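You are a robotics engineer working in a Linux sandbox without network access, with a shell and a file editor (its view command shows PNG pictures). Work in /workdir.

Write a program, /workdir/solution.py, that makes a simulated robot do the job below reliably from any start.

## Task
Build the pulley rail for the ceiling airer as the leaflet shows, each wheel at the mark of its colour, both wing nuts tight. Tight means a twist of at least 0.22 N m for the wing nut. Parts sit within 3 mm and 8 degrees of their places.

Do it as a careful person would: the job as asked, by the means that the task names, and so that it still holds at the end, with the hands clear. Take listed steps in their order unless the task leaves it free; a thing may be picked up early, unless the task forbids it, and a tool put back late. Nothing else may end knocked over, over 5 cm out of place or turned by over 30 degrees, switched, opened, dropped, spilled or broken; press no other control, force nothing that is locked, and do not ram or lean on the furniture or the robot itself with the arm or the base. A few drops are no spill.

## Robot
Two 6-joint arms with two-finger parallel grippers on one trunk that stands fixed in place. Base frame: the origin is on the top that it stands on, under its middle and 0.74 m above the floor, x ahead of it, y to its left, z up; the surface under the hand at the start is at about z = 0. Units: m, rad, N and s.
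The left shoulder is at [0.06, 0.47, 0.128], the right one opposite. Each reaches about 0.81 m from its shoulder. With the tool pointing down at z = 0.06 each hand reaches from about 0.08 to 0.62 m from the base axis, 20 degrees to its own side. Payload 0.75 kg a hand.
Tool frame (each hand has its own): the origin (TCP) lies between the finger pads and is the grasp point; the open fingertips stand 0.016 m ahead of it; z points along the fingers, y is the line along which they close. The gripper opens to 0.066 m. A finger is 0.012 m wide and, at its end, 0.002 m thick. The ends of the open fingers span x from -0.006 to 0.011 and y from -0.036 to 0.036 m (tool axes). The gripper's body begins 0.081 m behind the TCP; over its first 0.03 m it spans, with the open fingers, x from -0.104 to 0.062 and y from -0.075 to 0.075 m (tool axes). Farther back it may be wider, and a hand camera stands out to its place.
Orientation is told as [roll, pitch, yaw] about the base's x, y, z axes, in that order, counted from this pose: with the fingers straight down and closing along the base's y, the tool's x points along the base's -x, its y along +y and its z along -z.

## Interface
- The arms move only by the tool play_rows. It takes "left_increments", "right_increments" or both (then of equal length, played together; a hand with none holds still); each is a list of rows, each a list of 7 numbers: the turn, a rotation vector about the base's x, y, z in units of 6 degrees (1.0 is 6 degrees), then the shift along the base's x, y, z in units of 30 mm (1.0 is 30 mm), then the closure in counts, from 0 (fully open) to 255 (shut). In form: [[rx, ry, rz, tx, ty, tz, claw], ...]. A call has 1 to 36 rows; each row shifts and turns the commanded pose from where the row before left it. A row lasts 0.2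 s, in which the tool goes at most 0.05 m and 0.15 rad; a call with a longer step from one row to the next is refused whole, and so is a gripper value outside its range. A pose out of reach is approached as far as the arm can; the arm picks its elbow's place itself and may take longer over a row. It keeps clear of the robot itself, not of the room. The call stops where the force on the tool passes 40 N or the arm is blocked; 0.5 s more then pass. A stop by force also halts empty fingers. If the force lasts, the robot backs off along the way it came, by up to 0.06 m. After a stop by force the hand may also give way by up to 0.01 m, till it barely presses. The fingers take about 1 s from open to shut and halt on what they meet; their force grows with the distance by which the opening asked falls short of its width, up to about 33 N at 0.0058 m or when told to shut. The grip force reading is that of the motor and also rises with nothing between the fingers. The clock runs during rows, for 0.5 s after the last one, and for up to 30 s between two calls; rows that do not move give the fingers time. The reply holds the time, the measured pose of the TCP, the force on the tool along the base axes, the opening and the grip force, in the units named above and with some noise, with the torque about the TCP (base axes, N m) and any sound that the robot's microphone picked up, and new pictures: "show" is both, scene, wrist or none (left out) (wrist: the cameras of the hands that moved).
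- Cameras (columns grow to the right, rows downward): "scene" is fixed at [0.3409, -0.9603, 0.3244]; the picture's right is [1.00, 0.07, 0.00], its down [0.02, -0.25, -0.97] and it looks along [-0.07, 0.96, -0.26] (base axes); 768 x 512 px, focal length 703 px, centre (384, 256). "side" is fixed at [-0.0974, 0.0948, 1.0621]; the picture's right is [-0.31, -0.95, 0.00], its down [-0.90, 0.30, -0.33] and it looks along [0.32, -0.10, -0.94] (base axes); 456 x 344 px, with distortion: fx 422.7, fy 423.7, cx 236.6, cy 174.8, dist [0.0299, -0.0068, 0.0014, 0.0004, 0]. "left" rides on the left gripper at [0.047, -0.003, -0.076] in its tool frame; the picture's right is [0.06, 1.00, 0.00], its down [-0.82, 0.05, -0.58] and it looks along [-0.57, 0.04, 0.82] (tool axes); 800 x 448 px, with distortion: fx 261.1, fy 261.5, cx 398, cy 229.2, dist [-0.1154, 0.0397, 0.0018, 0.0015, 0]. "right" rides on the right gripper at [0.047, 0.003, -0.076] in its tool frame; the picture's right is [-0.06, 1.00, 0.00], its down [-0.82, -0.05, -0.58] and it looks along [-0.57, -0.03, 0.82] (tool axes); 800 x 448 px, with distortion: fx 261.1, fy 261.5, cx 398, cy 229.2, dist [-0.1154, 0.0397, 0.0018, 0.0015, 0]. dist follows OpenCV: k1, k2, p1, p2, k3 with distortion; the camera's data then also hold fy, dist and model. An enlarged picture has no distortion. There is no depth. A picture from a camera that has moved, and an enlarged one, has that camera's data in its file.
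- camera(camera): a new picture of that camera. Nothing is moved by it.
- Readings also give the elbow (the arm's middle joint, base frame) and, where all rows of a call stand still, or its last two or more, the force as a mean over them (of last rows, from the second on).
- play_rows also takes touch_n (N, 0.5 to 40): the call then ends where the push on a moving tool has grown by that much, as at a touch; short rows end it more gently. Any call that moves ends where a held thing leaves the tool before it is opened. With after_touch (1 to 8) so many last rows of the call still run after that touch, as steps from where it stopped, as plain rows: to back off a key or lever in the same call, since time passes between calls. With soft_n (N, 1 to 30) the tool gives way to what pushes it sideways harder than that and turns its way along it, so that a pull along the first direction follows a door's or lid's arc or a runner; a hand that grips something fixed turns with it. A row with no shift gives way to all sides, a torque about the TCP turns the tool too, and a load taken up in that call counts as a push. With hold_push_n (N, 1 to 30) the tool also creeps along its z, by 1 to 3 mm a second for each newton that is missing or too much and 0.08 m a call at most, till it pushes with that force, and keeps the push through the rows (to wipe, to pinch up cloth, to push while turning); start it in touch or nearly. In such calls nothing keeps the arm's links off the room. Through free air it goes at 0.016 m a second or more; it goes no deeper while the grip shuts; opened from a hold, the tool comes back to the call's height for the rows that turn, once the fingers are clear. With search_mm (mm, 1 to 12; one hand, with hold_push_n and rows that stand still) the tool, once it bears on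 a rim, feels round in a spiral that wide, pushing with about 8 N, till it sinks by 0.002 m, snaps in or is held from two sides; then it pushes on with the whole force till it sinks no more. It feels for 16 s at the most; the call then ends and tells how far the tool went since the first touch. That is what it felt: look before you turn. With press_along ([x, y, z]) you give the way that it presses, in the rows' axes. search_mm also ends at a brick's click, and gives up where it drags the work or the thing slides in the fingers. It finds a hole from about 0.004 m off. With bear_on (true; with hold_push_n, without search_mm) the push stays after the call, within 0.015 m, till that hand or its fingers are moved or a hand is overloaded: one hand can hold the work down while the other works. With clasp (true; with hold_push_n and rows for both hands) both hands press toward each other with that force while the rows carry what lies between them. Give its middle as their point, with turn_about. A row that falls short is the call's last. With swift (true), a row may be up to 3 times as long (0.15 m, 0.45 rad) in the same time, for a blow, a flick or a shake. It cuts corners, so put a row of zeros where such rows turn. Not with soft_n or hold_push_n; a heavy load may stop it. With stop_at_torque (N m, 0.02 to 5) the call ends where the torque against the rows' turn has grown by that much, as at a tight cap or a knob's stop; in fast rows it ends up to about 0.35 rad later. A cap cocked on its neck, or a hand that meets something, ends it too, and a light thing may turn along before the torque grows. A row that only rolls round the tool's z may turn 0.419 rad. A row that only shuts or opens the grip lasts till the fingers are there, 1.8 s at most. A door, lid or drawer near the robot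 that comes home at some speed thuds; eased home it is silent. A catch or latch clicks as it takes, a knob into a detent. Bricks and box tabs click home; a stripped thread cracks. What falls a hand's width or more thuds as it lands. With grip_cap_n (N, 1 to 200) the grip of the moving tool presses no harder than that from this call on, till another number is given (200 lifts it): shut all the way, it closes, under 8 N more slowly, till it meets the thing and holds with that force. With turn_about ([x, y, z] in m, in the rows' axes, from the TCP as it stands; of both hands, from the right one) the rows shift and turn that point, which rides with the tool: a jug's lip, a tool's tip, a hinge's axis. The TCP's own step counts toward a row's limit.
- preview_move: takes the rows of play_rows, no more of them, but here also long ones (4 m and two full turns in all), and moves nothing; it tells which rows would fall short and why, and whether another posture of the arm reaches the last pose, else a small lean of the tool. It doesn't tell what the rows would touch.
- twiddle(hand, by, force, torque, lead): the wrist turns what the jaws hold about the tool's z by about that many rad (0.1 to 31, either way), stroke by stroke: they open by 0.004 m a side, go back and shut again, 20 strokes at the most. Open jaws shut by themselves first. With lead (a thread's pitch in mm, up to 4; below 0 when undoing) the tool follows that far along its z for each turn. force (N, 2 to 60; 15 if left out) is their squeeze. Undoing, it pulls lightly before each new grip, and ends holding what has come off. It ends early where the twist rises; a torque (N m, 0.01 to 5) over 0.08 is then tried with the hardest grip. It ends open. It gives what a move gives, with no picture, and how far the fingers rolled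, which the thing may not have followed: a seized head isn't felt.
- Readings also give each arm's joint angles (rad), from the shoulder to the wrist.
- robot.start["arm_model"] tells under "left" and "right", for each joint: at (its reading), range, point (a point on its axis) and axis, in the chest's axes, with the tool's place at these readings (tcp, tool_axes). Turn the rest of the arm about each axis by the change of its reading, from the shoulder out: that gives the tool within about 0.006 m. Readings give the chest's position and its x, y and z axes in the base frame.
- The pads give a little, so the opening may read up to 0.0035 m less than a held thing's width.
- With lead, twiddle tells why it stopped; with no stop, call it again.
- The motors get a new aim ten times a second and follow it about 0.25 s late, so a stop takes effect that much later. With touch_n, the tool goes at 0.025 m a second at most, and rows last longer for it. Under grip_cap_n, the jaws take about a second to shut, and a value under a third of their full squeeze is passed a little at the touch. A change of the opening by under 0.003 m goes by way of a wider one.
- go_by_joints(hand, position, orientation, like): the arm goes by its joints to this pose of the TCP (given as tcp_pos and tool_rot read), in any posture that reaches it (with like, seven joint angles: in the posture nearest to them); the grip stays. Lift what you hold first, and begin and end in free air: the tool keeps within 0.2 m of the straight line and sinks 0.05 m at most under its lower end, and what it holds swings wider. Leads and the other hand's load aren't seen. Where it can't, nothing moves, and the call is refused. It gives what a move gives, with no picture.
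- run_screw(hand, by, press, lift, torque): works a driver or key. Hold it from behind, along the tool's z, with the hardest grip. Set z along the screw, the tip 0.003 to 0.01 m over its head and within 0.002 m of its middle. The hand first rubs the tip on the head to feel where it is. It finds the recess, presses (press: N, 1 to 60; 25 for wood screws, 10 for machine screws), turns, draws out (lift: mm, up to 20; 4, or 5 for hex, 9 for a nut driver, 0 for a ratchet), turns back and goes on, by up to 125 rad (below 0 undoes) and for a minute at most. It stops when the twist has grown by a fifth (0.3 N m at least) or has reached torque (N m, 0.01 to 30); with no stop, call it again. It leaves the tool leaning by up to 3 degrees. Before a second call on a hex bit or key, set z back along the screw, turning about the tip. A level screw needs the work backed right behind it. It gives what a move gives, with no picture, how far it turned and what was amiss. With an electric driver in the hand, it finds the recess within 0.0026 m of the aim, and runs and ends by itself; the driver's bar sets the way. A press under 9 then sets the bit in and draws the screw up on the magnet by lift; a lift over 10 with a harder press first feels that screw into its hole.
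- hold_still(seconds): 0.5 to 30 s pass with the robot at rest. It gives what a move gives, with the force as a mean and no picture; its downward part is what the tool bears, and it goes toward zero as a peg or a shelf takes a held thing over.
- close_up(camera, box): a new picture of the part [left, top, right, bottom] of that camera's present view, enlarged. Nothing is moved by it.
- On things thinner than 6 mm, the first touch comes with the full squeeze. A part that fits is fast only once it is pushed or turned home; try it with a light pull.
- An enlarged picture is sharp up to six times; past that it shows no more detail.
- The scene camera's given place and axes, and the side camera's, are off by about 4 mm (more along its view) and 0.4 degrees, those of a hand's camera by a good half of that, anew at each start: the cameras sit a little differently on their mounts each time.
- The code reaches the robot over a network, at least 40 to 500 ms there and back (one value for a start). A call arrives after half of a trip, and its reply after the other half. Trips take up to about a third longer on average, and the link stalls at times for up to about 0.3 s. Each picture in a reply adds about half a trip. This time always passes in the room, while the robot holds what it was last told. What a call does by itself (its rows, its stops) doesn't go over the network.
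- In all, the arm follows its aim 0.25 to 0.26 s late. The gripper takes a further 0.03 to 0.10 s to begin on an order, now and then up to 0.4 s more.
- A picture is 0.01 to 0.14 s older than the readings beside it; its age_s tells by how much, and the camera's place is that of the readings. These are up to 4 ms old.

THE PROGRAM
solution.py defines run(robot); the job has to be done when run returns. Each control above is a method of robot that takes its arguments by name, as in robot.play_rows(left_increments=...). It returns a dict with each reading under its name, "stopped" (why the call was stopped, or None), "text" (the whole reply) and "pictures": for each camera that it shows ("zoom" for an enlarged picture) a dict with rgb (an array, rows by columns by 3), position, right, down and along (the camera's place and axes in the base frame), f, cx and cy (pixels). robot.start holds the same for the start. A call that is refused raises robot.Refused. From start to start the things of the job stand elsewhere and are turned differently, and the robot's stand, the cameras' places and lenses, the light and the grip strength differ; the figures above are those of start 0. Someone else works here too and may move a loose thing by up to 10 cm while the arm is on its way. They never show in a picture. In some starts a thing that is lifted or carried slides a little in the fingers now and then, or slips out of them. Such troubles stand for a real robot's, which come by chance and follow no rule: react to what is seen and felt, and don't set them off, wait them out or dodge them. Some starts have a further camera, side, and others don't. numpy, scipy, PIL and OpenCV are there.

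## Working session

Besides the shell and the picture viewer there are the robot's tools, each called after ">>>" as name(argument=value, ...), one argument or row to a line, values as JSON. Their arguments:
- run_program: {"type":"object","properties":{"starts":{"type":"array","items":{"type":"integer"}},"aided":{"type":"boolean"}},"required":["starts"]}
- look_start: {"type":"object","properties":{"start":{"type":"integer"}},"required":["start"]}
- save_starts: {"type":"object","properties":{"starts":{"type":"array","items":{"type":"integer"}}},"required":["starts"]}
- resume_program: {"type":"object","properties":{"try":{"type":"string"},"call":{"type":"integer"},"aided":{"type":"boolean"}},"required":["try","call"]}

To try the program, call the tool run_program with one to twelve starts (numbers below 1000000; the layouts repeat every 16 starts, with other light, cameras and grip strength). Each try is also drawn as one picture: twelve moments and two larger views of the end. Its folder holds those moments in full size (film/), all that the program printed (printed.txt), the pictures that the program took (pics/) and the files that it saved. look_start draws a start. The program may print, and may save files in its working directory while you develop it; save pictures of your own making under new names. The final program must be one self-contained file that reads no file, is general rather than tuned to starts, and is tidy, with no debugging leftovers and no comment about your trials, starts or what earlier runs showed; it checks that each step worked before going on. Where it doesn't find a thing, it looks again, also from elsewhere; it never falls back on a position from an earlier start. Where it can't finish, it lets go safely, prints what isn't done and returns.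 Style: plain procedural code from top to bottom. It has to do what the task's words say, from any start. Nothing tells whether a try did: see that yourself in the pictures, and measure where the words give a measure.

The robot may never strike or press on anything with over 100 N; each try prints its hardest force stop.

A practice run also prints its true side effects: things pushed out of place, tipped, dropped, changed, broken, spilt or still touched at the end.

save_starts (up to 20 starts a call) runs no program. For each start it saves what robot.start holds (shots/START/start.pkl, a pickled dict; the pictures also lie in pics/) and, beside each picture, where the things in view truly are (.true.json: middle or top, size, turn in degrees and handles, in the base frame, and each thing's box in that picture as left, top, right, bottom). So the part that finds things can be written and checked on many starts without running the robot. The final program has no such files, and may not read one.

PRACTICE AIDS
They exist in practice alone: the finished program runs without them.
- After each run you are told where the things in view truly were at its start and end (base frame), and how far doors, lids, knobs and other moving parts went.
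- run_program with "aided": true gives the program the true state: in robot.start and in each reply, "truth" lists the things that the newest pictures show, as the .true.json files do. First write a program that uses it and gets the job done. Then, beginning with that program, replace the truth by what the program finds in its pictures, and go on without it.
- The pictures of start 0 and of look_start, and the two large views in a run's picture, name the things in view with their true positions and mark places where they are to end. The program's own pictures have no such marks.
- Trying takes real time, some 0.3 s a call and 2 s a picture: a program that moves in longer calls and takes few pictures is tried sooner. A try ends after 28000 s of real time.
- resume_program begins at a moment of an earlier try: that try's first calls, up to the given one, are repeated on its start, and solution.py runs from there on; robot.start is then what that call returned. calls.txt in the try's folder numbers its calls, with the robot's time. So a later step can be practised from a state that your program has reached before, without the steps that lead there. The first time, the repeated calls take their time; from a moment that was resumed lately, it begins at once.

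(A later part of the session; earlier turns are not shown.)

>>> run_program(
  starts=[62,63,64,65,66,67,68,69,70,71,72,73],
)

```text
start 62: the program ran to its end; ended at 1725 s after 745 calls; force stops 0; side effects: none; picture: runs/046_start62/film.png
truly, at the start (base frame, m): steel pulley rail middle [0.333, -0.064, 0.02], turned -86.0 degrees; white guide roller middle [0.482, -0.401, 0.009], turned 11.0 degrees; white guide roller middle [0.264, -0.181, 0.009], turned 36.0 degrees; white guide roller middle [0.287, -0.369, 0.009], turned 77.0 degrees; brass bush middle [0.273, 0.275, 0.009], turned 94.0 degrees; red pulley wheel middle [0.313, 0.196, 0.007], turned -98.0 degrees; brass bush middle [0.497, -0.024, 0.009], turned 35.0 degrees; yellow pulley wheel middle [0.081, 0.112, 0.007], turned 60.0 degrees; brass bush middle [0.18, 0.119, 0.009], turned 168.0 degrees; green pulley wheel middle [0.402, 0.275, 0.007], turned -114.0 degrees; brass bush middle [0.454, 0.159, 0.009], turned 176.0 degrees; blue pulley wheel middle [0.193, 0.306, 0.007], turned 97.0 degrees; teal cover plate middle [0.431, -0.07, 0.014], turned -90.0 degrees; black spacer middle [0.541, -0.309, 0.009], turned -66.0 degrees; orange fibre washer middle [0.431, -0.288, 0.016], turned -90.0 degrees; black spacer middle [0.263, -0.406, 0.009], turned 11.0 degrees
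truly, at the end (base frame, m): steel pulley rail middle [0.33, -0.07, 0.02], turned -86.0 degrees; white guide roller middle [0.354, -0.132, 0.014], turned 41.0 degrees; white guide roller middle [0.346, -0.004, 0.014], turned 7.0 degrees; white guide roller middle [0.35, -0.068, 0.014], turned 91.0 degrees; brass bush middle [0.322, 0.026, 0.014], turned 79.0 degrees; red pulley wheel middle [0.322, 0.026, 0.014], turned -114.0 degrees; brass bush middle [0.335, -0.165, 0.014], turned 66.0 degrees; yellow pulley wheel middle [0.326, -0.038, 0.014], turned 59.0 degrees; brass bush middle [0.33, -0.102, 0.014], turned -178.0 degrees; green pulley wheel middle [0.331, -0.101, 0.014], turned -144.0 degrees; blue pulley wheel middle [0.335, -0.165, 0.014], turned 38.0 degrees; teal cover plate middle [0.327, -0.069, 0.025], turned -86.0 degrees; black spacer middle [0.319, 0.075, 0.014], turned -17.0 degrees; orange fibre washer middle [0.318, 0.075, 0.029], turned -88.0 degrees; black spacer middle [0.338, -0.214, 0.014], turned 40.0 degrees; orange fibre washer middle [0.337, -0.215, 0.029], turned -70.0 degrees
Setback: the spacer is not where it was
The rail is built and both wing nuts are tight.

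start 63: the program ran to its end; ended at 1574 s after 726 calls; force stops 0; side effects: none; picture: runs/046_start63/film.png
truly, at the start (base frame, m): steel pulley rail middle [0.257, -0.087, 0.02], turned 86.0 degrees; white guide roller middle [0.262, -0.408, 0.009], turned 74.0 degrees; white guide roller middle [0.346, -0.161, 0.009], turned -75.0 degrees; white guide roller middle [0.485, -0.34, 0.009], turned 119.0 degrees; brass bush middle [0.287, 0.161, 0.009], turned -82.0 degrees; red pulley wheel middle [0.327, 0.228, 0.007], turned -110.0 degrees; brass bush middle [0.41, 0.13, 0.009], turned -115.0 degrees; yellow pulley wheel middle [0.344, 0.155, 0.007], turned -76.0 degrees; brass bush middle [0.086, 0.015, 0.009], turned 105.0 degrees; green pulley wheel middle [0.307, 0.322, 0.007], turned 61.0 degrees; brass bush middle [0.269, 0.25, 0.009], turned 70.0 degrees; blue pulley wheel middle [0.099, 0.283, 0.007], turned -46.0 degrees; teal cover plate middle [0.405, -0.089, 0.014], turned -90.0 degrees; black spacer middle [0.329, -0.346, 0.009], turned 3.0 degrees; orange fibre washer middle [0.406, -0.307, 0.016], turned -90.0 degrees; black spacer middle [0.104, -0.141, 0.009], turned 31.0 degrees
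truly, at the end (base frame, m): steel pulley rail middle [0.253, -0.09, 0.02], turned 86.0 degrees; white guide roller middle [0.229, -0.153, 0.014], turned 118.0 degrees; white guide roller middle [0.237, -0.025, 0.014], turned -1.0 degrees; white guide roller middle [0.233, -0.089, 0.014], turned 180.0 degrees; brass bush middle [0.257, -0.059, 0.014], turned -94.0 degrees; red pulley wheel middle [0.249, -0.187, 0.014], turned -141.0 degrees; brass bush middle [0.253, -0.122, 0.014], turned -147.0 degrees; yellow pulley wheel middle [0.253, -0.122, 0.014], turned -108.0 degrees; brass bush middle [0.249, -0.187, 0.014], turned 179.0 degrees; green pulley wheel middle [0.257, -0.059, 0.014], turned 15.0 degrees; brass bush middle [0.261, 0.005, 0.014], turned 20.0 degrees; blue pulley wheel middle [0.261, 0.005, 0.014], turned -61.0 degrees; teal cover plate middle [0.255, -0.09, 0.025], turned -94.0 degrees; black spacer middle [0.246, -0.235, 0.014], turned 17.0 degrees; orange fibre washer middle [0.264, 0.054, 0.029], turned -93.0 degrees; black spacer middle [0.265, 0.054, 0.014], turned 18.0 degrees
Setback: the spacer is not where it was
The rail is built and both wing nuts are tight.

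start 64: the program ran to its end; ended at 1465 s after 715 calls; force stops 0; side effects: none; picture: runs/046_start64/film.png
truly, at the start (base frame, m): steel pulley rail middle [0.308, -0.046, 0.02], turned -92.0 degrees; white guide roller middle [0.205, -0.164, 0.009], turned 131.0 degrees; white guide roller middle [0.385, -0.408, 0.009], turned -20.0 degrees; white guide roller middle [0.476, -0.407, 0.009], turned 46.0 degrees; brass bush middle [0.179, 0.128, 0.009], turned -45.0 degrees; red pulley wheel middle [0.308, 0.182, 0.007], turned -115.0 degrees; brass bush middle [0.325, 0.286, 0.009], turned 27.0 degrees; yellow pulley wheel middle [0.069, 0.096, 0.007], turned -121.0 degrees; brass bush middle [0.237, 0.001, 0.009], turned 139.0 degrees; green pulley wheel middle [0.386, 0.319, 0.007], turned 168.0 degrees; brass bush middle [0.426, 0.15, 0.009], turned 123.0 degrees; blue pulley wheel middle [0.112, 0.234, 0.007], turned 12.0 degrees; teal cover plate middle [0.431, -0.078, 0.014], turned -90.0 degrees; black spacer middle [0.19, -0.252, 0.009], turned 164.0 degrees; orange fibre washer middle [0.432, -0.296, 0.016], turned -90.0 degrees; black spacer middle [0.215, -0.074, 0.009], turned -156.0 degrees
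truly, at the end (base frame, m): steel pulley rail middle [0.3, -0.049, 0.02], turned -92.0 degrees; white guide roller middle [0.323, 0.014, 0.014], turned 131.0 degrees; white guide roller middle [0.318, -0.114, 0.014], turned 50.0 degrees; white guide roller middle [0.32, -0.05, 0.014], turned 91.0 degrees; brass bush middle [0.297, -0.081, 0.014], turned -45.0 degrees; red pulley wheel middle [0.302, 0.047, 0.014], turned -130.0 degrees; brass bush middle [0.302, 0.047, 0.014], turned -7.0 degrees; yellow pulley wheel middle [0.3, -0.017, 0.014], turned 104.0 degrees; brass bush middle [0.295, -0.145, 0.014], turned 124.0 degrees; green pulley wheel middle [0.297, -0.081, 0.014], turned 32.0 degrees; brass bush middle [0.3, -0.017, 0.014], turned 108.0 degrees; blue pulley wheel middle [0.295, -0.145, 0.014], turned -4.0 degrees; teal cover plate middle [0.298, -0.048, 0.025], turned -92.0 degrees; black spacer middle [0.292, -0.193, 0.014], turned 148.0 degrees; orange fibre washer middle [0.305, 0.096, 0.029], turned -2.0 degrees; black spacer middle [0.305, 0.096, 0.014], turned -142.0 degrees
The rail is built and both wing nuts are tight.

start 65: the program ran to its end; ended at 1400 s after 709 calls; force stops 0; side effects: none; picture: runs/046_start65/film.png
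truly, at the start (base frame, m): steel pulley rail middle [0.302, -0.05, 0.02], turned -90.0 degrees; white guide roller middle [0.363, -0.133, 0.009], turned 99.0 degrees; white guide roller middle [0.298, -0.393, 0.009], turned -27.0 degrees; white guide roller middle [0.182, -0.419, 0.009], turned 0.0 degrees; brass bush middle [0.41, 0.271, 0.009], turned 137.0 degrees; red pulley wheel middle [0.395, 0.188, 0.007], turned -135.0 degrees; brass bush middle [0.235, -0.004, 0.009], turned 63.0 degrees; yellow pulley wheel middle [0.211, 0.19, 0.007], turned 32.0 degrees; brass bush middle [0.21, 0.057, 0.009], turned 31.0 degrees; green pulley wheel middle [0.324, 0.276, 0.007], turned -74.0 degrees; brass bush middle [0.365, -0.063, 0.009], turned -137.0 degrees; blue pulley wheel middle [0.122, 0.17, 0.007], turned 13.0 degrees; teal cover plate middle [0.43, -0.05, 0.014], turned -90.0 degrees; black spacer middle [0.217, -0.082, 0.009], turned -87.0 degrees; orange fibre washer middle [0.43, -0.268, 0.016], turned -90.0 degrees; black spacer middle [0.238, -0.278, 0.009], turned 168.0 degrees
truly, at the end (base frame, m): steel pulley rail middle [0.301, -0.051, 0.02], turned -90.0 degrees; white guide roller middle [0.32, 0.013, 0.014], turned 115.0 degrees; white guide roller middle [0.321, -0.115, 0.014], turned 75.0 degrees; brass bush middle [0.298, 0.045, 0.014], turned 107.0 degrees; red pulley wheel middle [0.299, 0.045, 0.014], turned -151.0 degrees; brass bush middle [0.299, -0.083, 0.014], turned 57.0 degrees; yellow pulley wheel middle [0.299, -0.019, 0.014], turned -14.0 degrees; brass bush middle [0.299, -0.019, 0.014], turned 31.0 degrees; green pulley wheel middle [0.299, -0.083, 0.014], turned -141.0 degrees; brass bush middle [0.299, -0.147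, 0.014], turned -137.0 degrees; blue pulley wheel middle [0.298, -0.147, 0.014], turned -2.0 degrees; teal cover plate middle [0.298, -0.05, 0.025], turned -90.0 degrees; black spacer middle [0.298, 0.094, 0.014], turned -73.0 degrees; orange fibre washer middle [0.299, 0.094, 0.029], turned -30.0 degrees; black spacer middle [0.299, -0.196, 0.014], turned 169.0 degrees; orange fibre washer middle [0.299, -0.196, 0.029], turned -76.0 degrees
The rail is built and both wing nuts are tight.

start 66: the program ran to its end; ended at 1420 s after 697 calls; force stops 0; side effects: none; picture: runs/046_start66/film.png
truly, at the start (base frame, m): steel pulley rail middle [0.302, 0.0, 0.02], turned -90.0 degrees; white guide roller middle [0.219, -0.067, 0.009], turned -162.0 degrees; white guide roller middle [0.185, -0.338, 0.009], turned -56.0 degrees; white guide roller middle [0.087, -0.045, 0.009], turned -17.0 degrees; brass bush middle [0.369, -0.024, 0.009], turned 19.0 degrees; red pulley wheel middle [0.282, 0.281, 0.007], turned -118.0 degrees; brass bush middle [0.364, 0.254, 0.009], turned -147.0 degrees; yellow pulley wheel middle [0.126, 0.181, 0.007], turned -105.0 degrees; brass bush middle [0.548, 0.233, 0.009], turned -148.0 degrees; green pulley wheel middle [0.465, 0.302, 0.007], turned 68.0 degrees; brass bush middle [0.488, 0.233, 0.009], turned -136.0 degrees; blue pulley wheel middle [0.247, 0.39, 0.007], turned 125.0 degrees; teal cover plate middle [0.453, -0.002, 0.014], turned -93.0 degrees; black spacer middle [0.444, -0.35, 0.009], turned 106.0 degrees; orange fibre washer middle [0.442, -0.219, 0.016], turned -93.0 degrees; black spacer middle [0.203, -0.197, 0.009], turned -11.0 degrees
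truly, at the end (base frame, m): steel pulley rail middle [0.297, 0.001, 0.02], turned -89.0 degrees; white guide roller middle [0.317, 0.001, 0.014], turned -161.0 degrees; white guide roller middle [0.318, -0.063, 0.014], turned -41.0 degrees; white guide roller middle [0.316, 0.065, 0.014], turned -19.0 degrees; brass bush middle [0.296, -0.095, 0.014], turned 19.0 degrees; red pulley wheel middle [0.294, 0.097, 0.014], turned -133.0 degrees; brass bush middle [0.294, 0.097, 0.014], turned -177.0 degrees; yellow pulley wheel middle [0.295, 0.033, 0.014], turned -107.0 degrees; brass bush middle [0.295, -0.031, 0.014], turned 136.0 degrees; green pulley wheel middle [0.295, -0.031, 0.014], turned -6.0 degrees; brass bush middle [0.294, 0.033, 0.014], turned 179.0 degrees; blue pulley wheel middle [0.296, -0.095, 0.014], turned 5.0 degrees; teal cover plate middle [0.294, 0.0, 0.025], turned -90.0 degrees; black spacer middle [0.297, -0.144, 0.014], turned 151.0 degrees; orange fibre washer middle [0.294, 0.146, 0.029], turned -35.0 degrees; black spacer middle [0.294, 0.146, 0.014], turned 18.0 degrees
The rail is built and both wing nuts are tight.

start 67: the program ran to its end; ended at 1483 s after 714 calls; force stops 0; side effects: none; picture: runs/046_start67/film.png
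truly, at the start (base frame, m): steel pulley rail middle [0.318, -0.049, 0.02], turned -83.0 degrees; white guide roller middle [0.089, -0.238, 0.009], turned -43.0 degrees; white guide roller middle [0.245, -0.308, 0.009], turned -161.0 degrees; white guide roller middle [0.355, -0.277, 0.009], turned 93.0 degrees; brass bush middle [0.229, -0.15, 0.009], turned 82.0 degrees; red pulley wheel middle [0.324, 0.183, 0.007], turned 106.0 degrees; brass bush middle [0.207, 0.17, 0.009], turned -12.0 degrees; yellow pulley wheel middle [0.135, -0.009, 0.007], turned -85.0 degrees; brass bush middle [0.5, 0.006, 0.009], turned -65.0 degrees; green pulley wheel middle [0.336, 0.262, 0.007], turned -113.0 degrees; brass bush middle [0.358, 0.324, 0.009], turned -144.0 degrees; blue pulley wheel middle [0.162, 0.259, 0.007], turned 94.0 degrees; teal cover plate middle [0.43, -0.05, 0.014], turned -90.0 degrees; black spacer middle [0.308, -0.277, 0.009], turned -15.0 degrees; orange fibre washer middle [0.43, -0.268, 0.016], turned -90.0 degrees; black spacer middle [0.509, -0.433, 0.009], turned -157.0 degrees
truly, at the end (base frame, m): steel pulley rail middle [0.312, -0.039, 0.02], turned -83.0 degrees; white guide roller middle [0.325, 0.027, 0.014], turned -72.0 degrees; white guide roller middle [0.34, -0.1, 0.014], turned -116.0 degrees; white guide roller middle [0.332, -0.036, 0.014], turned 152.0 degrees; brass bush middle [0.322, -0.134, 0.014], turned 82.0 degrees; red pulley wheel middle [0.299, 0.057, 0.014], turned 89.0 degrees; brass bush middle [0.307, -0.007, 0.014], turned -42.0 degrees; yellow pulley wheel middle [0.307, -0.007, 0.014], turned -26.0 degrees; brass bush middle [0.314, -0.071, 0.014], turned -103.0 degrees; green pulley wheel middle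 [0.314, -0.071, 0.014], turned -160.0 degrees; brass bush middle [0.299, 0.057, 0.014], turned -174.0 degrees; blue pulley wheel middle [0.322, -0.134, 0.014], turned 49.0 degrees; teal cover plate middle [0.31, -0.04, 0.025], turned -83.0 degrees; black spacer middle [0.294, 0.105, 0.014], turned 0.0 degrees; orange fibre washer middle [0.293, 0.105, 0.029], turned 7.0 degrees; black spacer middle [0.327, -0.183, 0.014], turned -113.0 degrees
Setback: the bush was not gripped
The rail is built and both wing nuts are tight.

start 68: the program ran to its end; ended at 1485 s after 692 calls; force stops 0; side effects: none; picture: runs/046_start68/film.png
truly, at the start (base frame, m): steel pulley rail middle [0.309, -0.031, 0.02], turned -93.0 degrees; white guide roller middle [0.157, -0.335, 0.009], turned 56.0 degrees; white guide roller middle [0.061, -0.274, 0.009], turned 166.0 degrees; white guide roller middle [0.219, -0.249, 0.009], turned -132.0 degrees; brass bush middle [0.202, -0.093, 0.009], turned -98.0 degrees; red pulley wheel middle [0.223, 0.189, 0.007], turned -71.0 degrees; brass bush middle [0.206, 0.014, 0.009], turned -152.0 degrees; yellow pulley wheel middle [0.205, 0.076, 0.007], turned 169.0 degrees; brass bush middle [0.415, 0.16, 0.009], turned -143.0 degrees; green pulley wheel middle [0.316, 0.241, 0.007], turned -81.0 degrees; brass bush middle [0.196, 0.269, 0.009], turned 178.0 degrees; blue pulley wheel middle [0.098, 0.13, 0.007], turned 71.0 degrees; teal cover plate middle [0.43, -0.05, 0.014], turned -90.0 degrees; black spacer middle [0.146, -0.056, 0.009], turned 167.0 degrees; orange fibre washer middle [0.43, -0.268, 0.016], turned -90.0 degrees; black spacer middle [0.357, -0.44, 0.009], turned -56.0 degrees
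truly, at the end (base frame, m): steel pulley rail middle [0.314, -0.034, 0.02], turned -94.0 degrees; white guide roller middle [0.33, -0.099, 0.014], turned 70.0 degrees; white guide roller middle [0.334, -0.035, 0.014], turned 150.0 degrees; white guide roller middle [0.337, 0.029, 0.014], turned -134.0 degrees; brass bush middle [0.306, -0.13, 0.014], turned -115.0 degrees; red pulley wheel middle [0.318, 0.063, 0.014], turned -73.0 degrees; brass bush middle [0.31, -0.066, 0.014], turned -153.0 degrees; yellow pulley wheel middle [0.314, -0.002, 0.014], turned 168.0 degrees; brass bush middle [0.314, -0.002, 0.014], turned -174.0 degrees; green pulley wheel middle [0.31, -0.066, 0.014], turned -113.0 degrees; brass bush middle [0.318, 0.062, 0.014], turned 171.0 degrees; blue pulley wheel middle [0.306, -0.13, 0.014], turned 48.0 degrees; teal cover plate middle [0.312, -0.034, 0.025], turned -94.0 degrees; black spacer middle [0.321, 0.111, 0.014], turned -179.0 degrees; orange fibre washer middle [0.321, 0.111, 0.029], turned -18.0 degrees; black spacer middle [0.302, -0.178, 0.014], turned -35.0 degrees
Setback: the spacer is not where it was
The rail is built and both wing nuts are tight.

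start 69: the program ran to its end; ended at 1483 s after 685 calls; force stops 0; side effects: none; picture: runs/046_start69/film.png
truly, at the start (base frame, m): steel pulley rail middle [0.234, -0.079, 0.02], turned 88.0 degrees; white guide roller middle [0.447, -0.402, 0.009], turned 148.0 degrees; white guide roller middle [0.056, -0.331, 0.009], turned -100.0 degrees; white guide roller middle [0.501, -0.354, 0.009], turned -117.0 degrees; brass bush middle [0.088, 0.176, 0.009], turned 174.0 degrees; red pulley wheel middle [0.344, 0.071, 0.007], turned -122.0 degrees; brass bush middle [0.446, 0.269, 0.009], turned -5.0 degrees; yellow pulley wheel middle [0.27, 0.169, 0.007], turned -92.0 degrees; brass bush middle [0.508, 0.251, 0.009], turned 61.0 degrees; green pulley wheel middle [0.365, 0.28, 0.007], turned 44.0 degrees; brass bush middle [0.369, 0.166, 0.009], turned 41.0 degrees; blue pulley wheel middle [0.177, 0.155, 0.007], turned -74.0 degrees; teal cover plate middle [0.458, 0.009, 0.014], turned -88.0 degrees; black spacer middle [0.337, -0.233, 0.009], turned 27.0 degrees; orange fibre washer middle [0.466, -0.209, 0.016], turned -88.0 degrees; black spacer middle [0.211, -0.329, 0.009], turned 38.0 degrees
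truly, at the end (base frame, m): steel pulley rail middle [0.233, -0.075, 0.02], turned 89.0 degrees; white guide roller middle [0.211, -0.139, 0.014], turned -152.0 degrees; white guide roller middle [0.215, -0.011, 0.014], turned -116.0 degrees; white guide roller middle [0.213, -0.075, 0.014], turned -57.0 degrees; brass bush middle [0.234, -0.107, 0.014], turned -172.0 degrees; red pulley wheel middle [0.233, -0.171, 0.014], turned -107.0 degrees; brass bush middle [0.237, 0.021, 0.014], turned -48.0 degrees; yellow pulley wheel middle [0.234, -0.107, 0.014], turned -107.0 degrees; brass bush middle [0.235, -0.043, 0.014], turned 18.0 degrees; green pulley wheel middle [0.235, -0.043, 0.014], turned 0.0 degrees; brass bush middle [0.232, -0.171, 0.014], turned 11.0 degrees; blue pulley wheel middle [0.237, 0.021, 0.014], turned -75.0 degrees; teal cover plate middle [0.234, -0.076, 0.025], turned -91.0 degrees; black spacer middle [0.239, 0.07, 0.014], turned 58.0 degrees; orange fibre washer middle [0.238, 0.069, 0.029], turned -91.0 degrees; black spacer middle [0.231, -0.221, 0.014], turned 53.0 degrees
The rail is built and both wing nuts are tight.

start 70: the program ran to its end; ended at 1557 s after 698 calls; force stops 0; side effects: none; picture: runs/046_start70/film.png
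truly, at the start (base frame, m): steel pulley rail middle [0.311, -0.006, 0.02], turned -89.0 degrees; white guide roller middle [0.173, -0.014, 0.009], turned 145.0 degrees; white guide roller middle [0.417, -0.347, 0.009], turned -169.0 degrees; white guide roller middle [0.246, -0.007, 0.009], turned 143.0 degrees; brass bush middle [0.152, -0.064, 0.009], turned -12.0 degrees; red pulley wheel middle [0.341, 0.219, 0.007], turned -99.0 degrees; brass bush middle [0.404, 0.241, 0.009], turned -72.0 degrees; yellow pulley wheel middle [0.188, 0.17, 0.007], turned 121.0 degrees; brass bush middle [0.4, 0.378, 0.009], turned 130.0 degrees; green pulley wheel middle [0.348, 0.301, 0.007], turned -112.0 degrees; brass bush middle [0.067, 0.21, 0.009], turned 74.0 degrees; blue pulley wheel middle [0.229, 0.324, 0.007], turned 32.0 degrees; teal cover plate middle [0.451, -0.004, 0.014], turned -85.0 degrees; black spacer middle [0.161, -0.115, 0.009], turned 6.0 degrees; orange fibre washer middle [0.471, -0.221, 0.016], turned -85.0 degrees; black spacer middle [0.09, -0.159, 0.009], turned 63.0 degrees
truly, at the end (base frame, m): steel pulley rail middle [0.306, 0.0, 0.02], turned -90.0 degrees; white guide roller middle [0.326, 0.0, 0.014], turned 160.0 degrees; white guide roller middle [0.326, -0.063, 0.014], turned -96.0 degrees; white guide roller middle [0.326, 0.064, 0.014], turned 158.0 degrees; brass bush middle [0.304, -0.095, 0.014], turned -26.0 degrees; red pulley wheel middle [0.304, 0.096, 0.014], turned -115.0 degrees; brass bush middle [0.304, 0.033, 0.014], turned -118.0 degrees; yellow pulley wheel middle [0.304, 0.033, 0.014], turned 121.0 degrees; brass bush middle [0.303, 0.096, 0.014], turned 70.0 degrees; green pulley wheel middle [0.304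, -0.031, 0.014], turned -157.0 degrees; brass bush middle [0.304, -0.031, 0.014], turned 86.0 degrees; blue pulley wheel middle [0.304, -0.095, 0.014], turned 2.0 degrees; teal cover plate middle [0.304, 0.001, 0.025], turned -90.0 degrees; black spacer middle [0.304, 0.145, 0.014], turned 20.0 degrees; orange fibre washer middle [0.304, 0.145, 0.029], turned -21.0 degrees; black spacer middle [0.305, -0.145, 0.014], turned 18.0 degrees
The rail is built and both wing nuts are tight.

start 71: the program ran to its end; ended at 1515 s after 726 calls; force stops 0; side effects: none; picture: runs/046_start71/film.png
truly, at the start (base frame, m): steel pulley rail middle [0.302, -0.046, 0.02], turned -78.0 degrees; white guide roller middle [0.17, -0.324, 0.009], turned 33.0 degrees; white guide roller middle [0.379, -0.419, 0.009], turned -7.0 degrees; white guide roller middle [0.276, -0.291, 0.009], turned 162.0 degrees; brass bush middle [0.096, 0.326, 0.009], turned 47.0 degrees; red pulley wheel middle [0.356, 0.185, 0.007], turned -80.0 degrees; brass bush middle [0.293, 0.328, 0.009], turned 117.0 degrees; yellow pulley wheel middle [0.258, 0.197, 0.007], turned -113.0 degrees; brass bush middle [0.108, 0.032, 0.009], turned -41.0 degrees; green pulley wheel middle [0.429, 0.287, 0.007], turned 86.0 degrees; brass bush middle [0.662, 0.204, 0.009], turned 63.0 degrees; blue pulley wheel middle [0.177, 0.205, 0.007], turned -10.0 degrees; teal cover plate middle [0.443, -0.022, 0.014], turned -89.0 degrees; black spacer middle [0.27, -0.429, 0.009], turned -159.0 degrees; orange fibre washer middle [0.446, -0.24, 0.016], turned -89.0 degrees; black spacer middle [0.313, -0.369, 0.009], turned -154.0 degrees
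truly, at the end (base frame, m): steel pulley rail middle [0.282, -0.068, 0.02], turned -83.0 degrees; white guide roller middle [0.302, -0.066, 0.014], turned 58.0 degrees; white guide roller middle [0.31, -0.129, 0.014], turned 35.0 degrees; white guide roller middle [0.294, -0.002, 0.014], turned 126.0 degrees; brass bush middle [0.276, -0.037, 0.014], turned 32.0 degrees; red pulley wheel middle [0.268, 0.027, 0.014], turned -95.0 degrees; brass bush middle [0.268, 0.027, 0.014], turned 102.0 degrees; yellow pulley wheel middle [0.276, -0.037, 0.014], turned -129.0 degrees; brass bush middle [0.292, -0.164, 0.014], turned -12.0 degrees; green pulley wheel middle [0.284, -0.1, 0.014], turned 40.0 degrees; blue pulley wheel middle [0.292, -0.164, 0.014], turned -41.0 degrees; teal cover plate middle [0.279, -0.069, 0.025], turned -83.0 degrees; black spacer middle [0.298, -0.212, 0.014], turned -134.0 degrees; orange fibre washer middle [0.262, 0.075, 0.029], turned -82.0 degrees; black spacer middle [0.262, 0.076, 0.014], turned -84.0 degrees; orange fibre washer middle [0.298, -0.212, 0.029], turned -112.0 degrees
The rail is built and both wing nuts are tight.

start 72: the program ran to its end; ended at 1415 s after 665 calls; force stops 0; side effects: none; picture: runs/046_start72/film.png
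truly, at the start (base frame, m): steel pulley rail middle [0.289, -0.131, 0.02], turned -94.0 degrees; white guide roller middle [0.339, -0.528, 0.009], turned -104.0 degrees; white guide roller middle [0.128, -0.342, 0.009], turned -84.0 degrees; white guide roller middle [0.301, -0.515, 0.009], turned -46.0 degrees; brass bush middle [0.192, -0.145, 0.009], turned -26.0 degrees; red pulley wheel middle [0.244, 0.124, 0.007], turned 93.0 degrees; brass bush middle [0.51, 0.136, 0.009], turned -7.0 degrees; yellow pulley wheel middle [0.116, -0.087, 0.007], turned 171.0 degrees; brass bush middle [0.372, 0.038, 0.009], turned 78.0 degrees; green pulley wheel middle [0.326, 0.231, 0.007], turned -176.0 degrees; brass bush middle [0.236, 0.204, 0.009], turned 150.0 degrees; blue pulley wheel middle [0.17, 0.178, 0.007], turned -165.0 degrees; teal cover plate middle [0.43, -0.15, 0.014], turned -90.0 degrees; black spacer middle [0.339, -0.388, 0.009], turned -49.0 degrees; orange fibre washer middle [0.43, -0.368, 0.016], turned -90.0 degrees; black spacer middle [0.421, -0.574, 0.009], turned -150.0 degrees
truly, at the end (base frame, m): steel pulley rail middle [0.289, -0.128, 0.02], turned -95.0 degrees; white guide roller middle [0.304, -0.193, 0.014], turned -14.0 degrees; white guide roller middle [0.313, -0.066, 0.014], turned -69.0 degrees; white guide roller middle [0.308, -0.13, 0.014], turned 44.0 degrees; brass bush middle [0.279, -0.224, 0.014], turned -57.0 degrees; red pulley wheel middle [0.294, -0.032, 0.014], turned 48.0 degrees; brass bush middle [0.289, -0.096, 0.014], turned -69.0 degrees; yellow pulley wheel middle [0.289, -0.096, 0.014], turned -175.0 degrees; brass bush middle [0.284, -0.16, 0.014], turned 93.0 degrees; green pulley wheel middle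 [0.284, -0.16, 0.014], turned -177.0 degrees; brass bush middle [0.294, -0.032, 0.014], turned 151.0 degrees; blue pulley wheel middle [0.279, -0.224, 0.014], turned 165.0 degrees; teal cover plate middle [0.286, -0.128, 0.025], turned -94.0 degrees; black spacer middle [0.298, 0.017, 0.014], turned -9.0 degrees; orange fibre washer middle [0.298, 0.017, 0.029], turned -81.0 degrees; black spacer middle [0.275, -0.273, 0.014], turned -91.0 degrees
The rail is built and both wing nuts are tight.

start 73: the program ran to its end; ended at 1430 s after 713 calls; force stops 0; side effects: none; picture: runs/046_start73/film.png
truly, at the start (base frame, m): steel pulley rail middle [0.318, -0.065, 0.02], turned -97.0 degrees; white guide roller middle [0.274, -0.334, 0.009], turned 138.0 degrees; white guide roller middle [0.22, -0.305, 0.009], turned -141.0 degrees; white guide roller middle [0.186, -0.332, 0.009], turned -31.0 degrees; brass bush middle [0.43, 0.176, 0.009], turned -81.0 degrees; red pulley wheel middle [0.335, 0.26, 0.007], turned 146.0 degrees; brass bush middle [0.519, 0.272, 0.009], turned 12.0 degrees; yellow pulley wheel middle [0.179, 0.204, 0.007], turned 139.0 degrees; brass bush middle [0.431, 0.22, 0.009], turned 2.0 degrees; green pulley wheel middle [0.428, 0.295, 0.007], turned -100.0 degrees; brass bush middle [0.3, 0.151, 0.009], turned -100.0 degrees; blue pulley wheel middle [0.203, 0.281, 0.007], turned 73.0 degrees; teal cover plate middle [0.43, -0.05, 0.014], turned -90.0 degrees; black spacer middle [0.362, -0.336, 0.009], turned -36.0 degrees; orange fibre washer middle [0.43, -0.268, 0.016], turned -90.0 degrees; black spacer middle [0.593, -0.35, 0.009], turned 100.0 degrees
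truly, at the end (base frame, m): steel pulley rail middle [0.314, -0.063, 0.02], turned -96.0 degrees; white guide roller middle [0.326, -0.129, 0.014], turned -177.0 degrees; white guide roller middle [0.341, -0.002, 0.014], turned -97.0 degrees; white guide roller middle [0.333, -0.065, 0.014], turned -1.0 degrees; red pulley wheel middle [0.322, 0.033, 0.014], turned 111.0 degrees; brass bush middle [0.322, 0.032, 0.014], turned -17.0 degrees; yellow pulley wheel middle [0.315, -0.032, 0.014], turned 109.0 degrees; brass bush middle [0.315, -0.031, 0.014], turned -44.0 degrees; green pulley wheel middle [0.308, -0.095, 0.014], turned 169.0 degrees; brass bush middle [0.301, -0.159, 0.014], turned -147.0 degrees; blue pulley wheel middle [0.302, -0.159, 0.014], turned 29.0 degrees; teal cover plate middle [0.312, -0.063, 0.025], turned -97.0 degrees; black spacer middle [0.328, 0.081, 0.014], turned -6.0 degrees; orange fibre washer middle [0.328, 0.081, 0.029], turned -22.0 degrees; black spacer middle [0.295, -0.208, 0.014], turned -139.0 degrees; orange fibre washer middle [0.296, -0.207, 0.029], turned -66.0 degrees
The rail is built and both wing nuts are tight.
```

```bash
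cd /workdir && python3 ver.py 046; cat ver.py | head -60; for s in 62 63 64 65 66 67 68 69 70 71 72 73; do echo "== $s"; cat runs/046_start$s/printed.txt | head; done
```

```text
import cv2,glob,os,sys,numpy as np,json
def num(f): return int(os.path.basename(f).split('_')[0])
W=[];N=[];E=[]
for d in sorted(glob.glob('runs/%s_*'%sys.argv[1])):
    fs=sorted(glob.glob(d+'/pics/*zoom.png'),key=num); best=(0,None); nuts=[]
    for f in fs:
        im=cv2.imread(f); h=cv2.cvtColor(cv2.resize(im,(200,112)),cv2.COLOR_BGR2HSV).astype(int); s=(h[...,1]>130)&(h[...,2]>70); H=h[...,0]
        c=[(s&((H<5)|(H>172))).sum(),(s&(H>21)&(H<35)).sum(),(s&(H>50)&(H<80)).sum(),(s&(H>102)&(H<125)).sum()]
        teal=((h[...,1]>60)&(H>82)&(H<100)).mean()
        sc=np.prod(np.minimum(c,400)+1.)*(teal<0.2)
        if sc>=best[0]: best=(sc,im)
        j=json.load(open(f[:-4]+'.json'))
        if ((h[...,1]>130)&(H<12))[20:90,70:130].sum()>15 and j['f']>600: nuts.append((j['position'][1],im))
    def lab(im,size):
        im=cv2.resize(im,size,interpolation=cv2.INTER_AREA); cv2.putText(im,d.split('start')[1],(4,18),0,0.6,(0,255,255),2); return im
    W.append(lab(best[1],(480,269)))
    last=nuts[-1]; other=[n for n in nuts if abs(n[0]-last[0])>0.12][-1]
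    N+= [lab(n[1][:,176:624],(240,240)) for n in (other,last)]
    e=cv2.imread(sorted(glob.glob(d+'/film/*.png'))[-1]); E.append(lab(e,(480,320)))
def grid(L,n):
    L=L+[L[0]*0]*(-len(L)%n); return np.vstack([np.hstack(L[i:i+n]) for i in range(0,len(L),n)])
cv2.imwrite('tmp/w.png',grid(W,4)); cv2.imwrite('tmp/n.png',grid(N,8)); cv2.imwrite('tmp/e.png',grid(E,4))
== 62
Setback: the spacer is not where it was
The rail is built and both wing nuts are tight.
== 63
Setback: the spacer is not where it was
The rail is built and both wing nuts are tight.
== 64
The rail is built and both wing nuts are tight.
== 65
The rail is built and both wing nuts are tight.
== 66
The rail is built and both wing nuts are tight.
== 67
Setback: the bush was not gripped
The rail is built and both wing nuts are tight.
== 68
Setback: the spacer is not where it was
The rail is built and both wing nuts are tight.
== 69
The rail is built and both wing nuts are tight.
== 70
The rail is built and both wing nuts are tight.
== 71
The rail is built and both wing nuts are tight.
== 72
The rail is built and both wing nuts are tight.
== 73
The rail is built and both wing nuts are tight.
```

View /workdir/tmp/e.png

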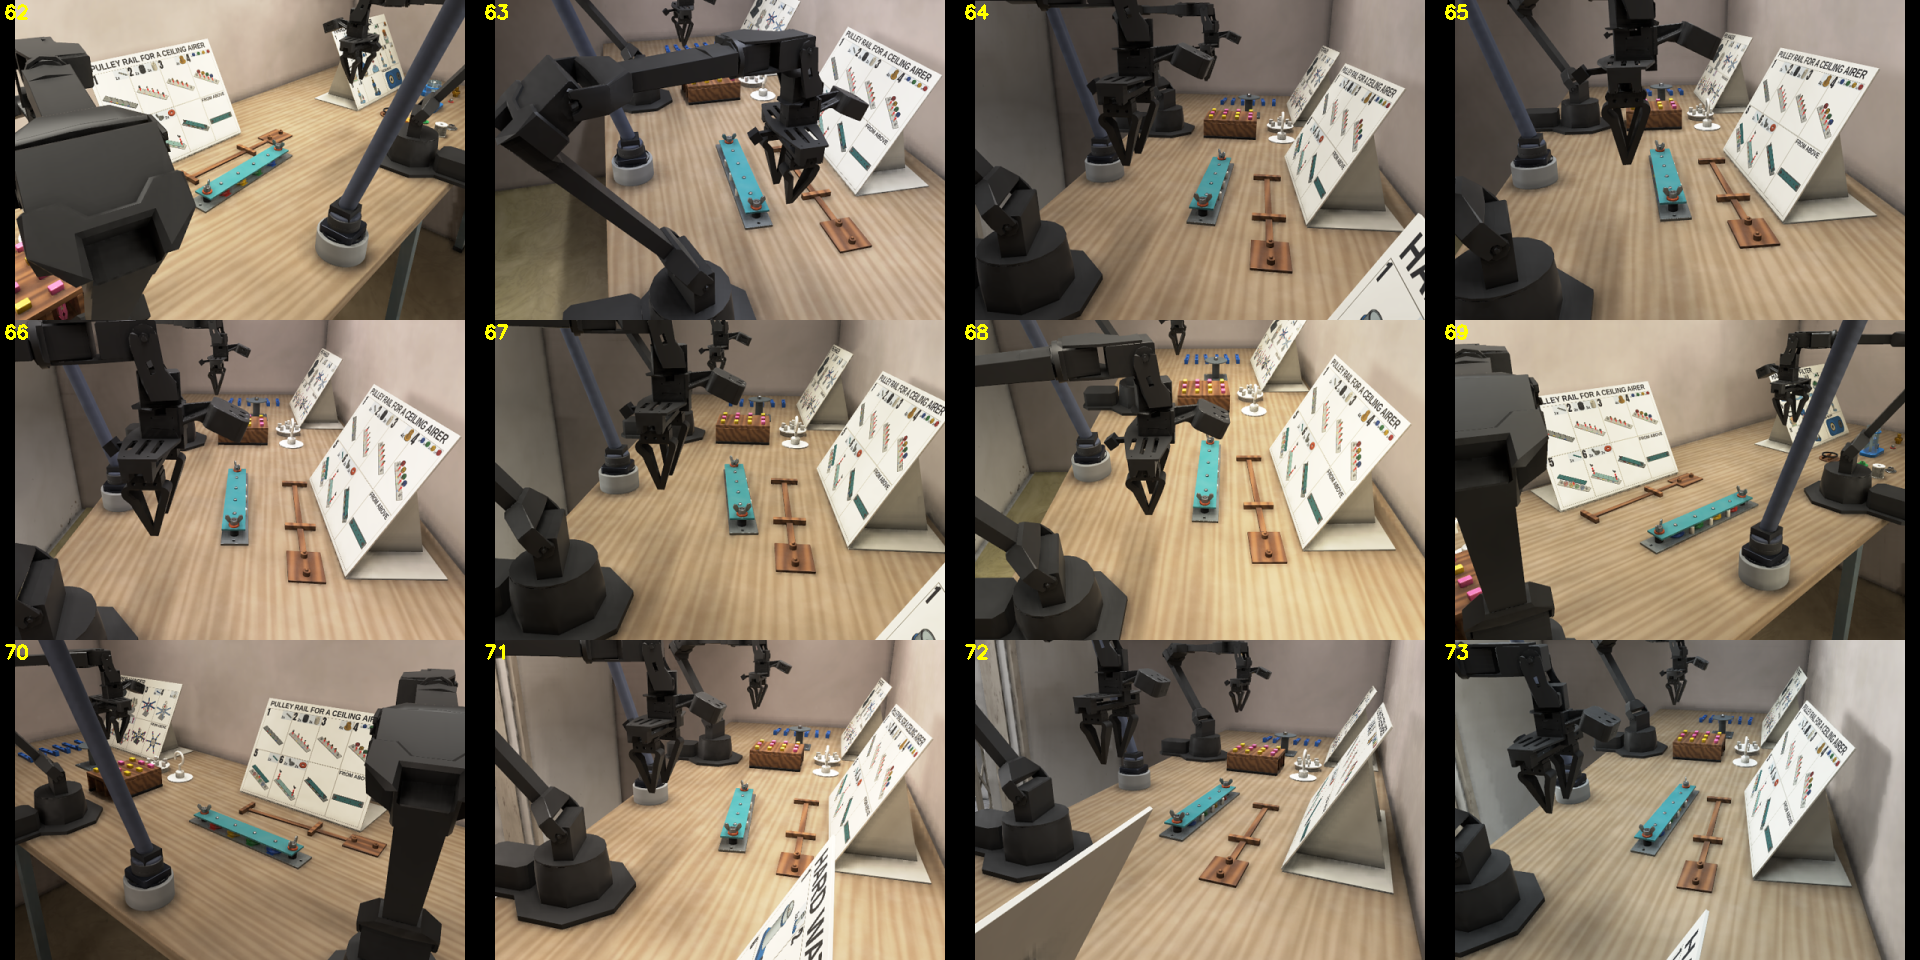

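View /workdir/tmp/n.png

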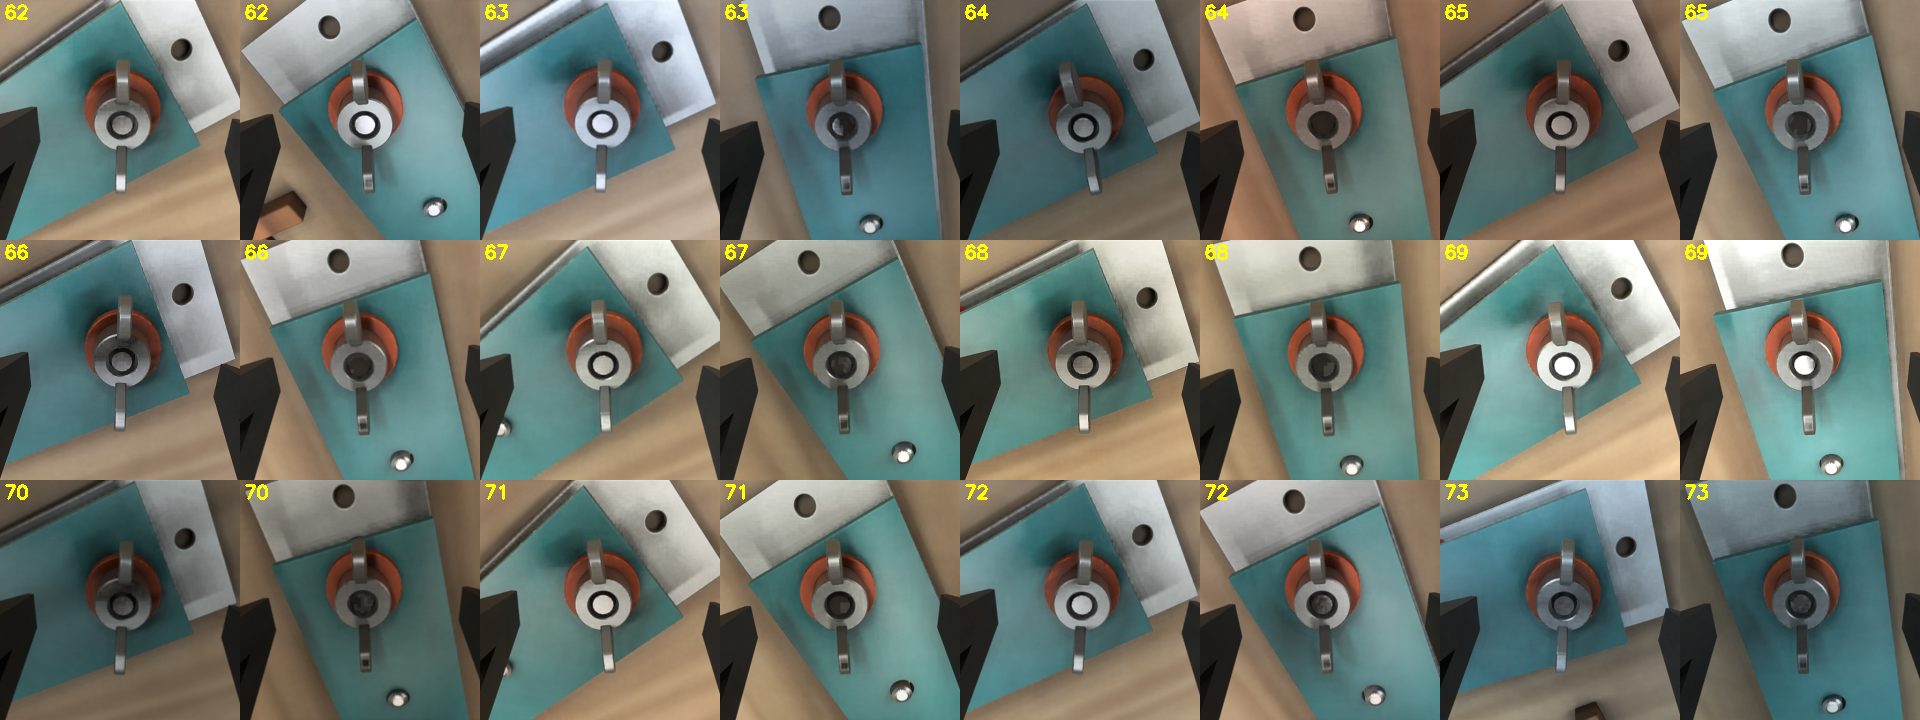

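View /workdir/tmp/w.png

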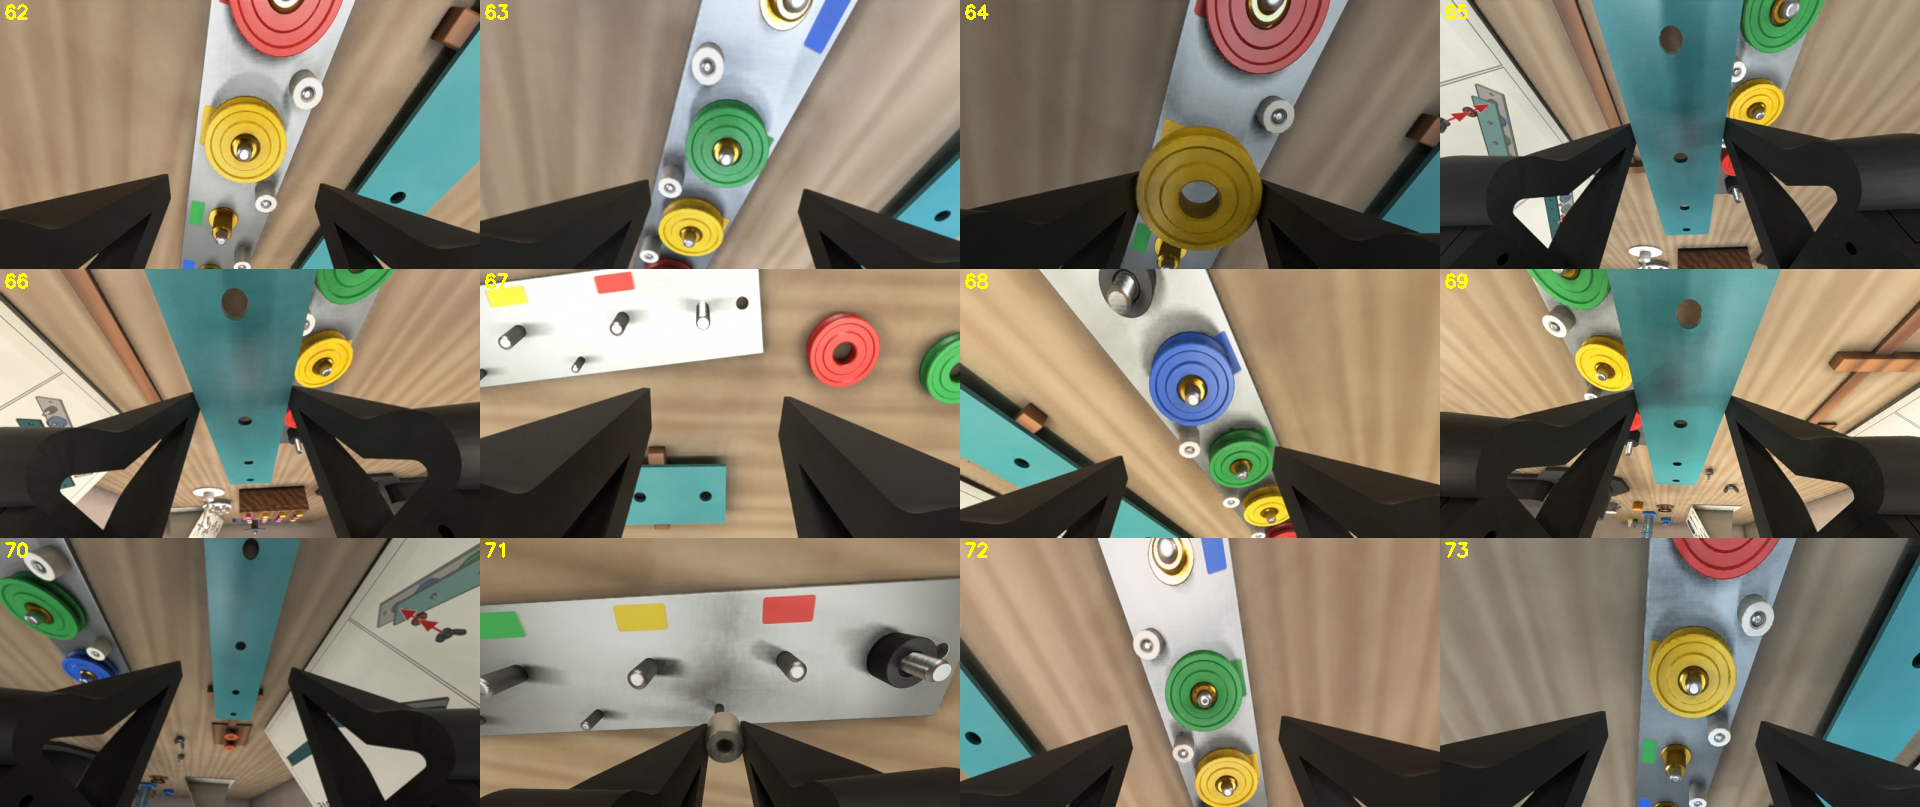

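```bash
cd /workdir && ls runs/046_start71 runs/046_start71/film; ls runs/046_start71/pics | wc -l; head -5 runs/046_start71/calls.txt | cut -c1-300; sed -n '/^def run(/,$p' solution.py
```

```text
runs/046_start71:
calls.txt
film
film.png
pics
printed.txt
solution.py

runs/046_start71/film:
00_0s.png
01_53s.png
02_98s.png
03_160s.png
04_228s.png
05_355s.png
06_493s.png
07_715s.png
08_839s.png
09_1048s.png
10_1228s.png
11_1515s.png
302
1 1.9 s go_by_joints
2 3.9 s go_by_joints
3 5.2 s play_rows
4 7.7 s play_rows
5 7.8 s close_up
def run(robot):
    job = make_job(robot)
    if persist(job, partial(prepare, job)):
        build(job)
    else:
        print('Not done: nothing was fitted.')
    try:
        withdraw(job)
    except (Setback, robot.Refused) as setback:
        print('The hands could not be withdrawn:', setback)
```

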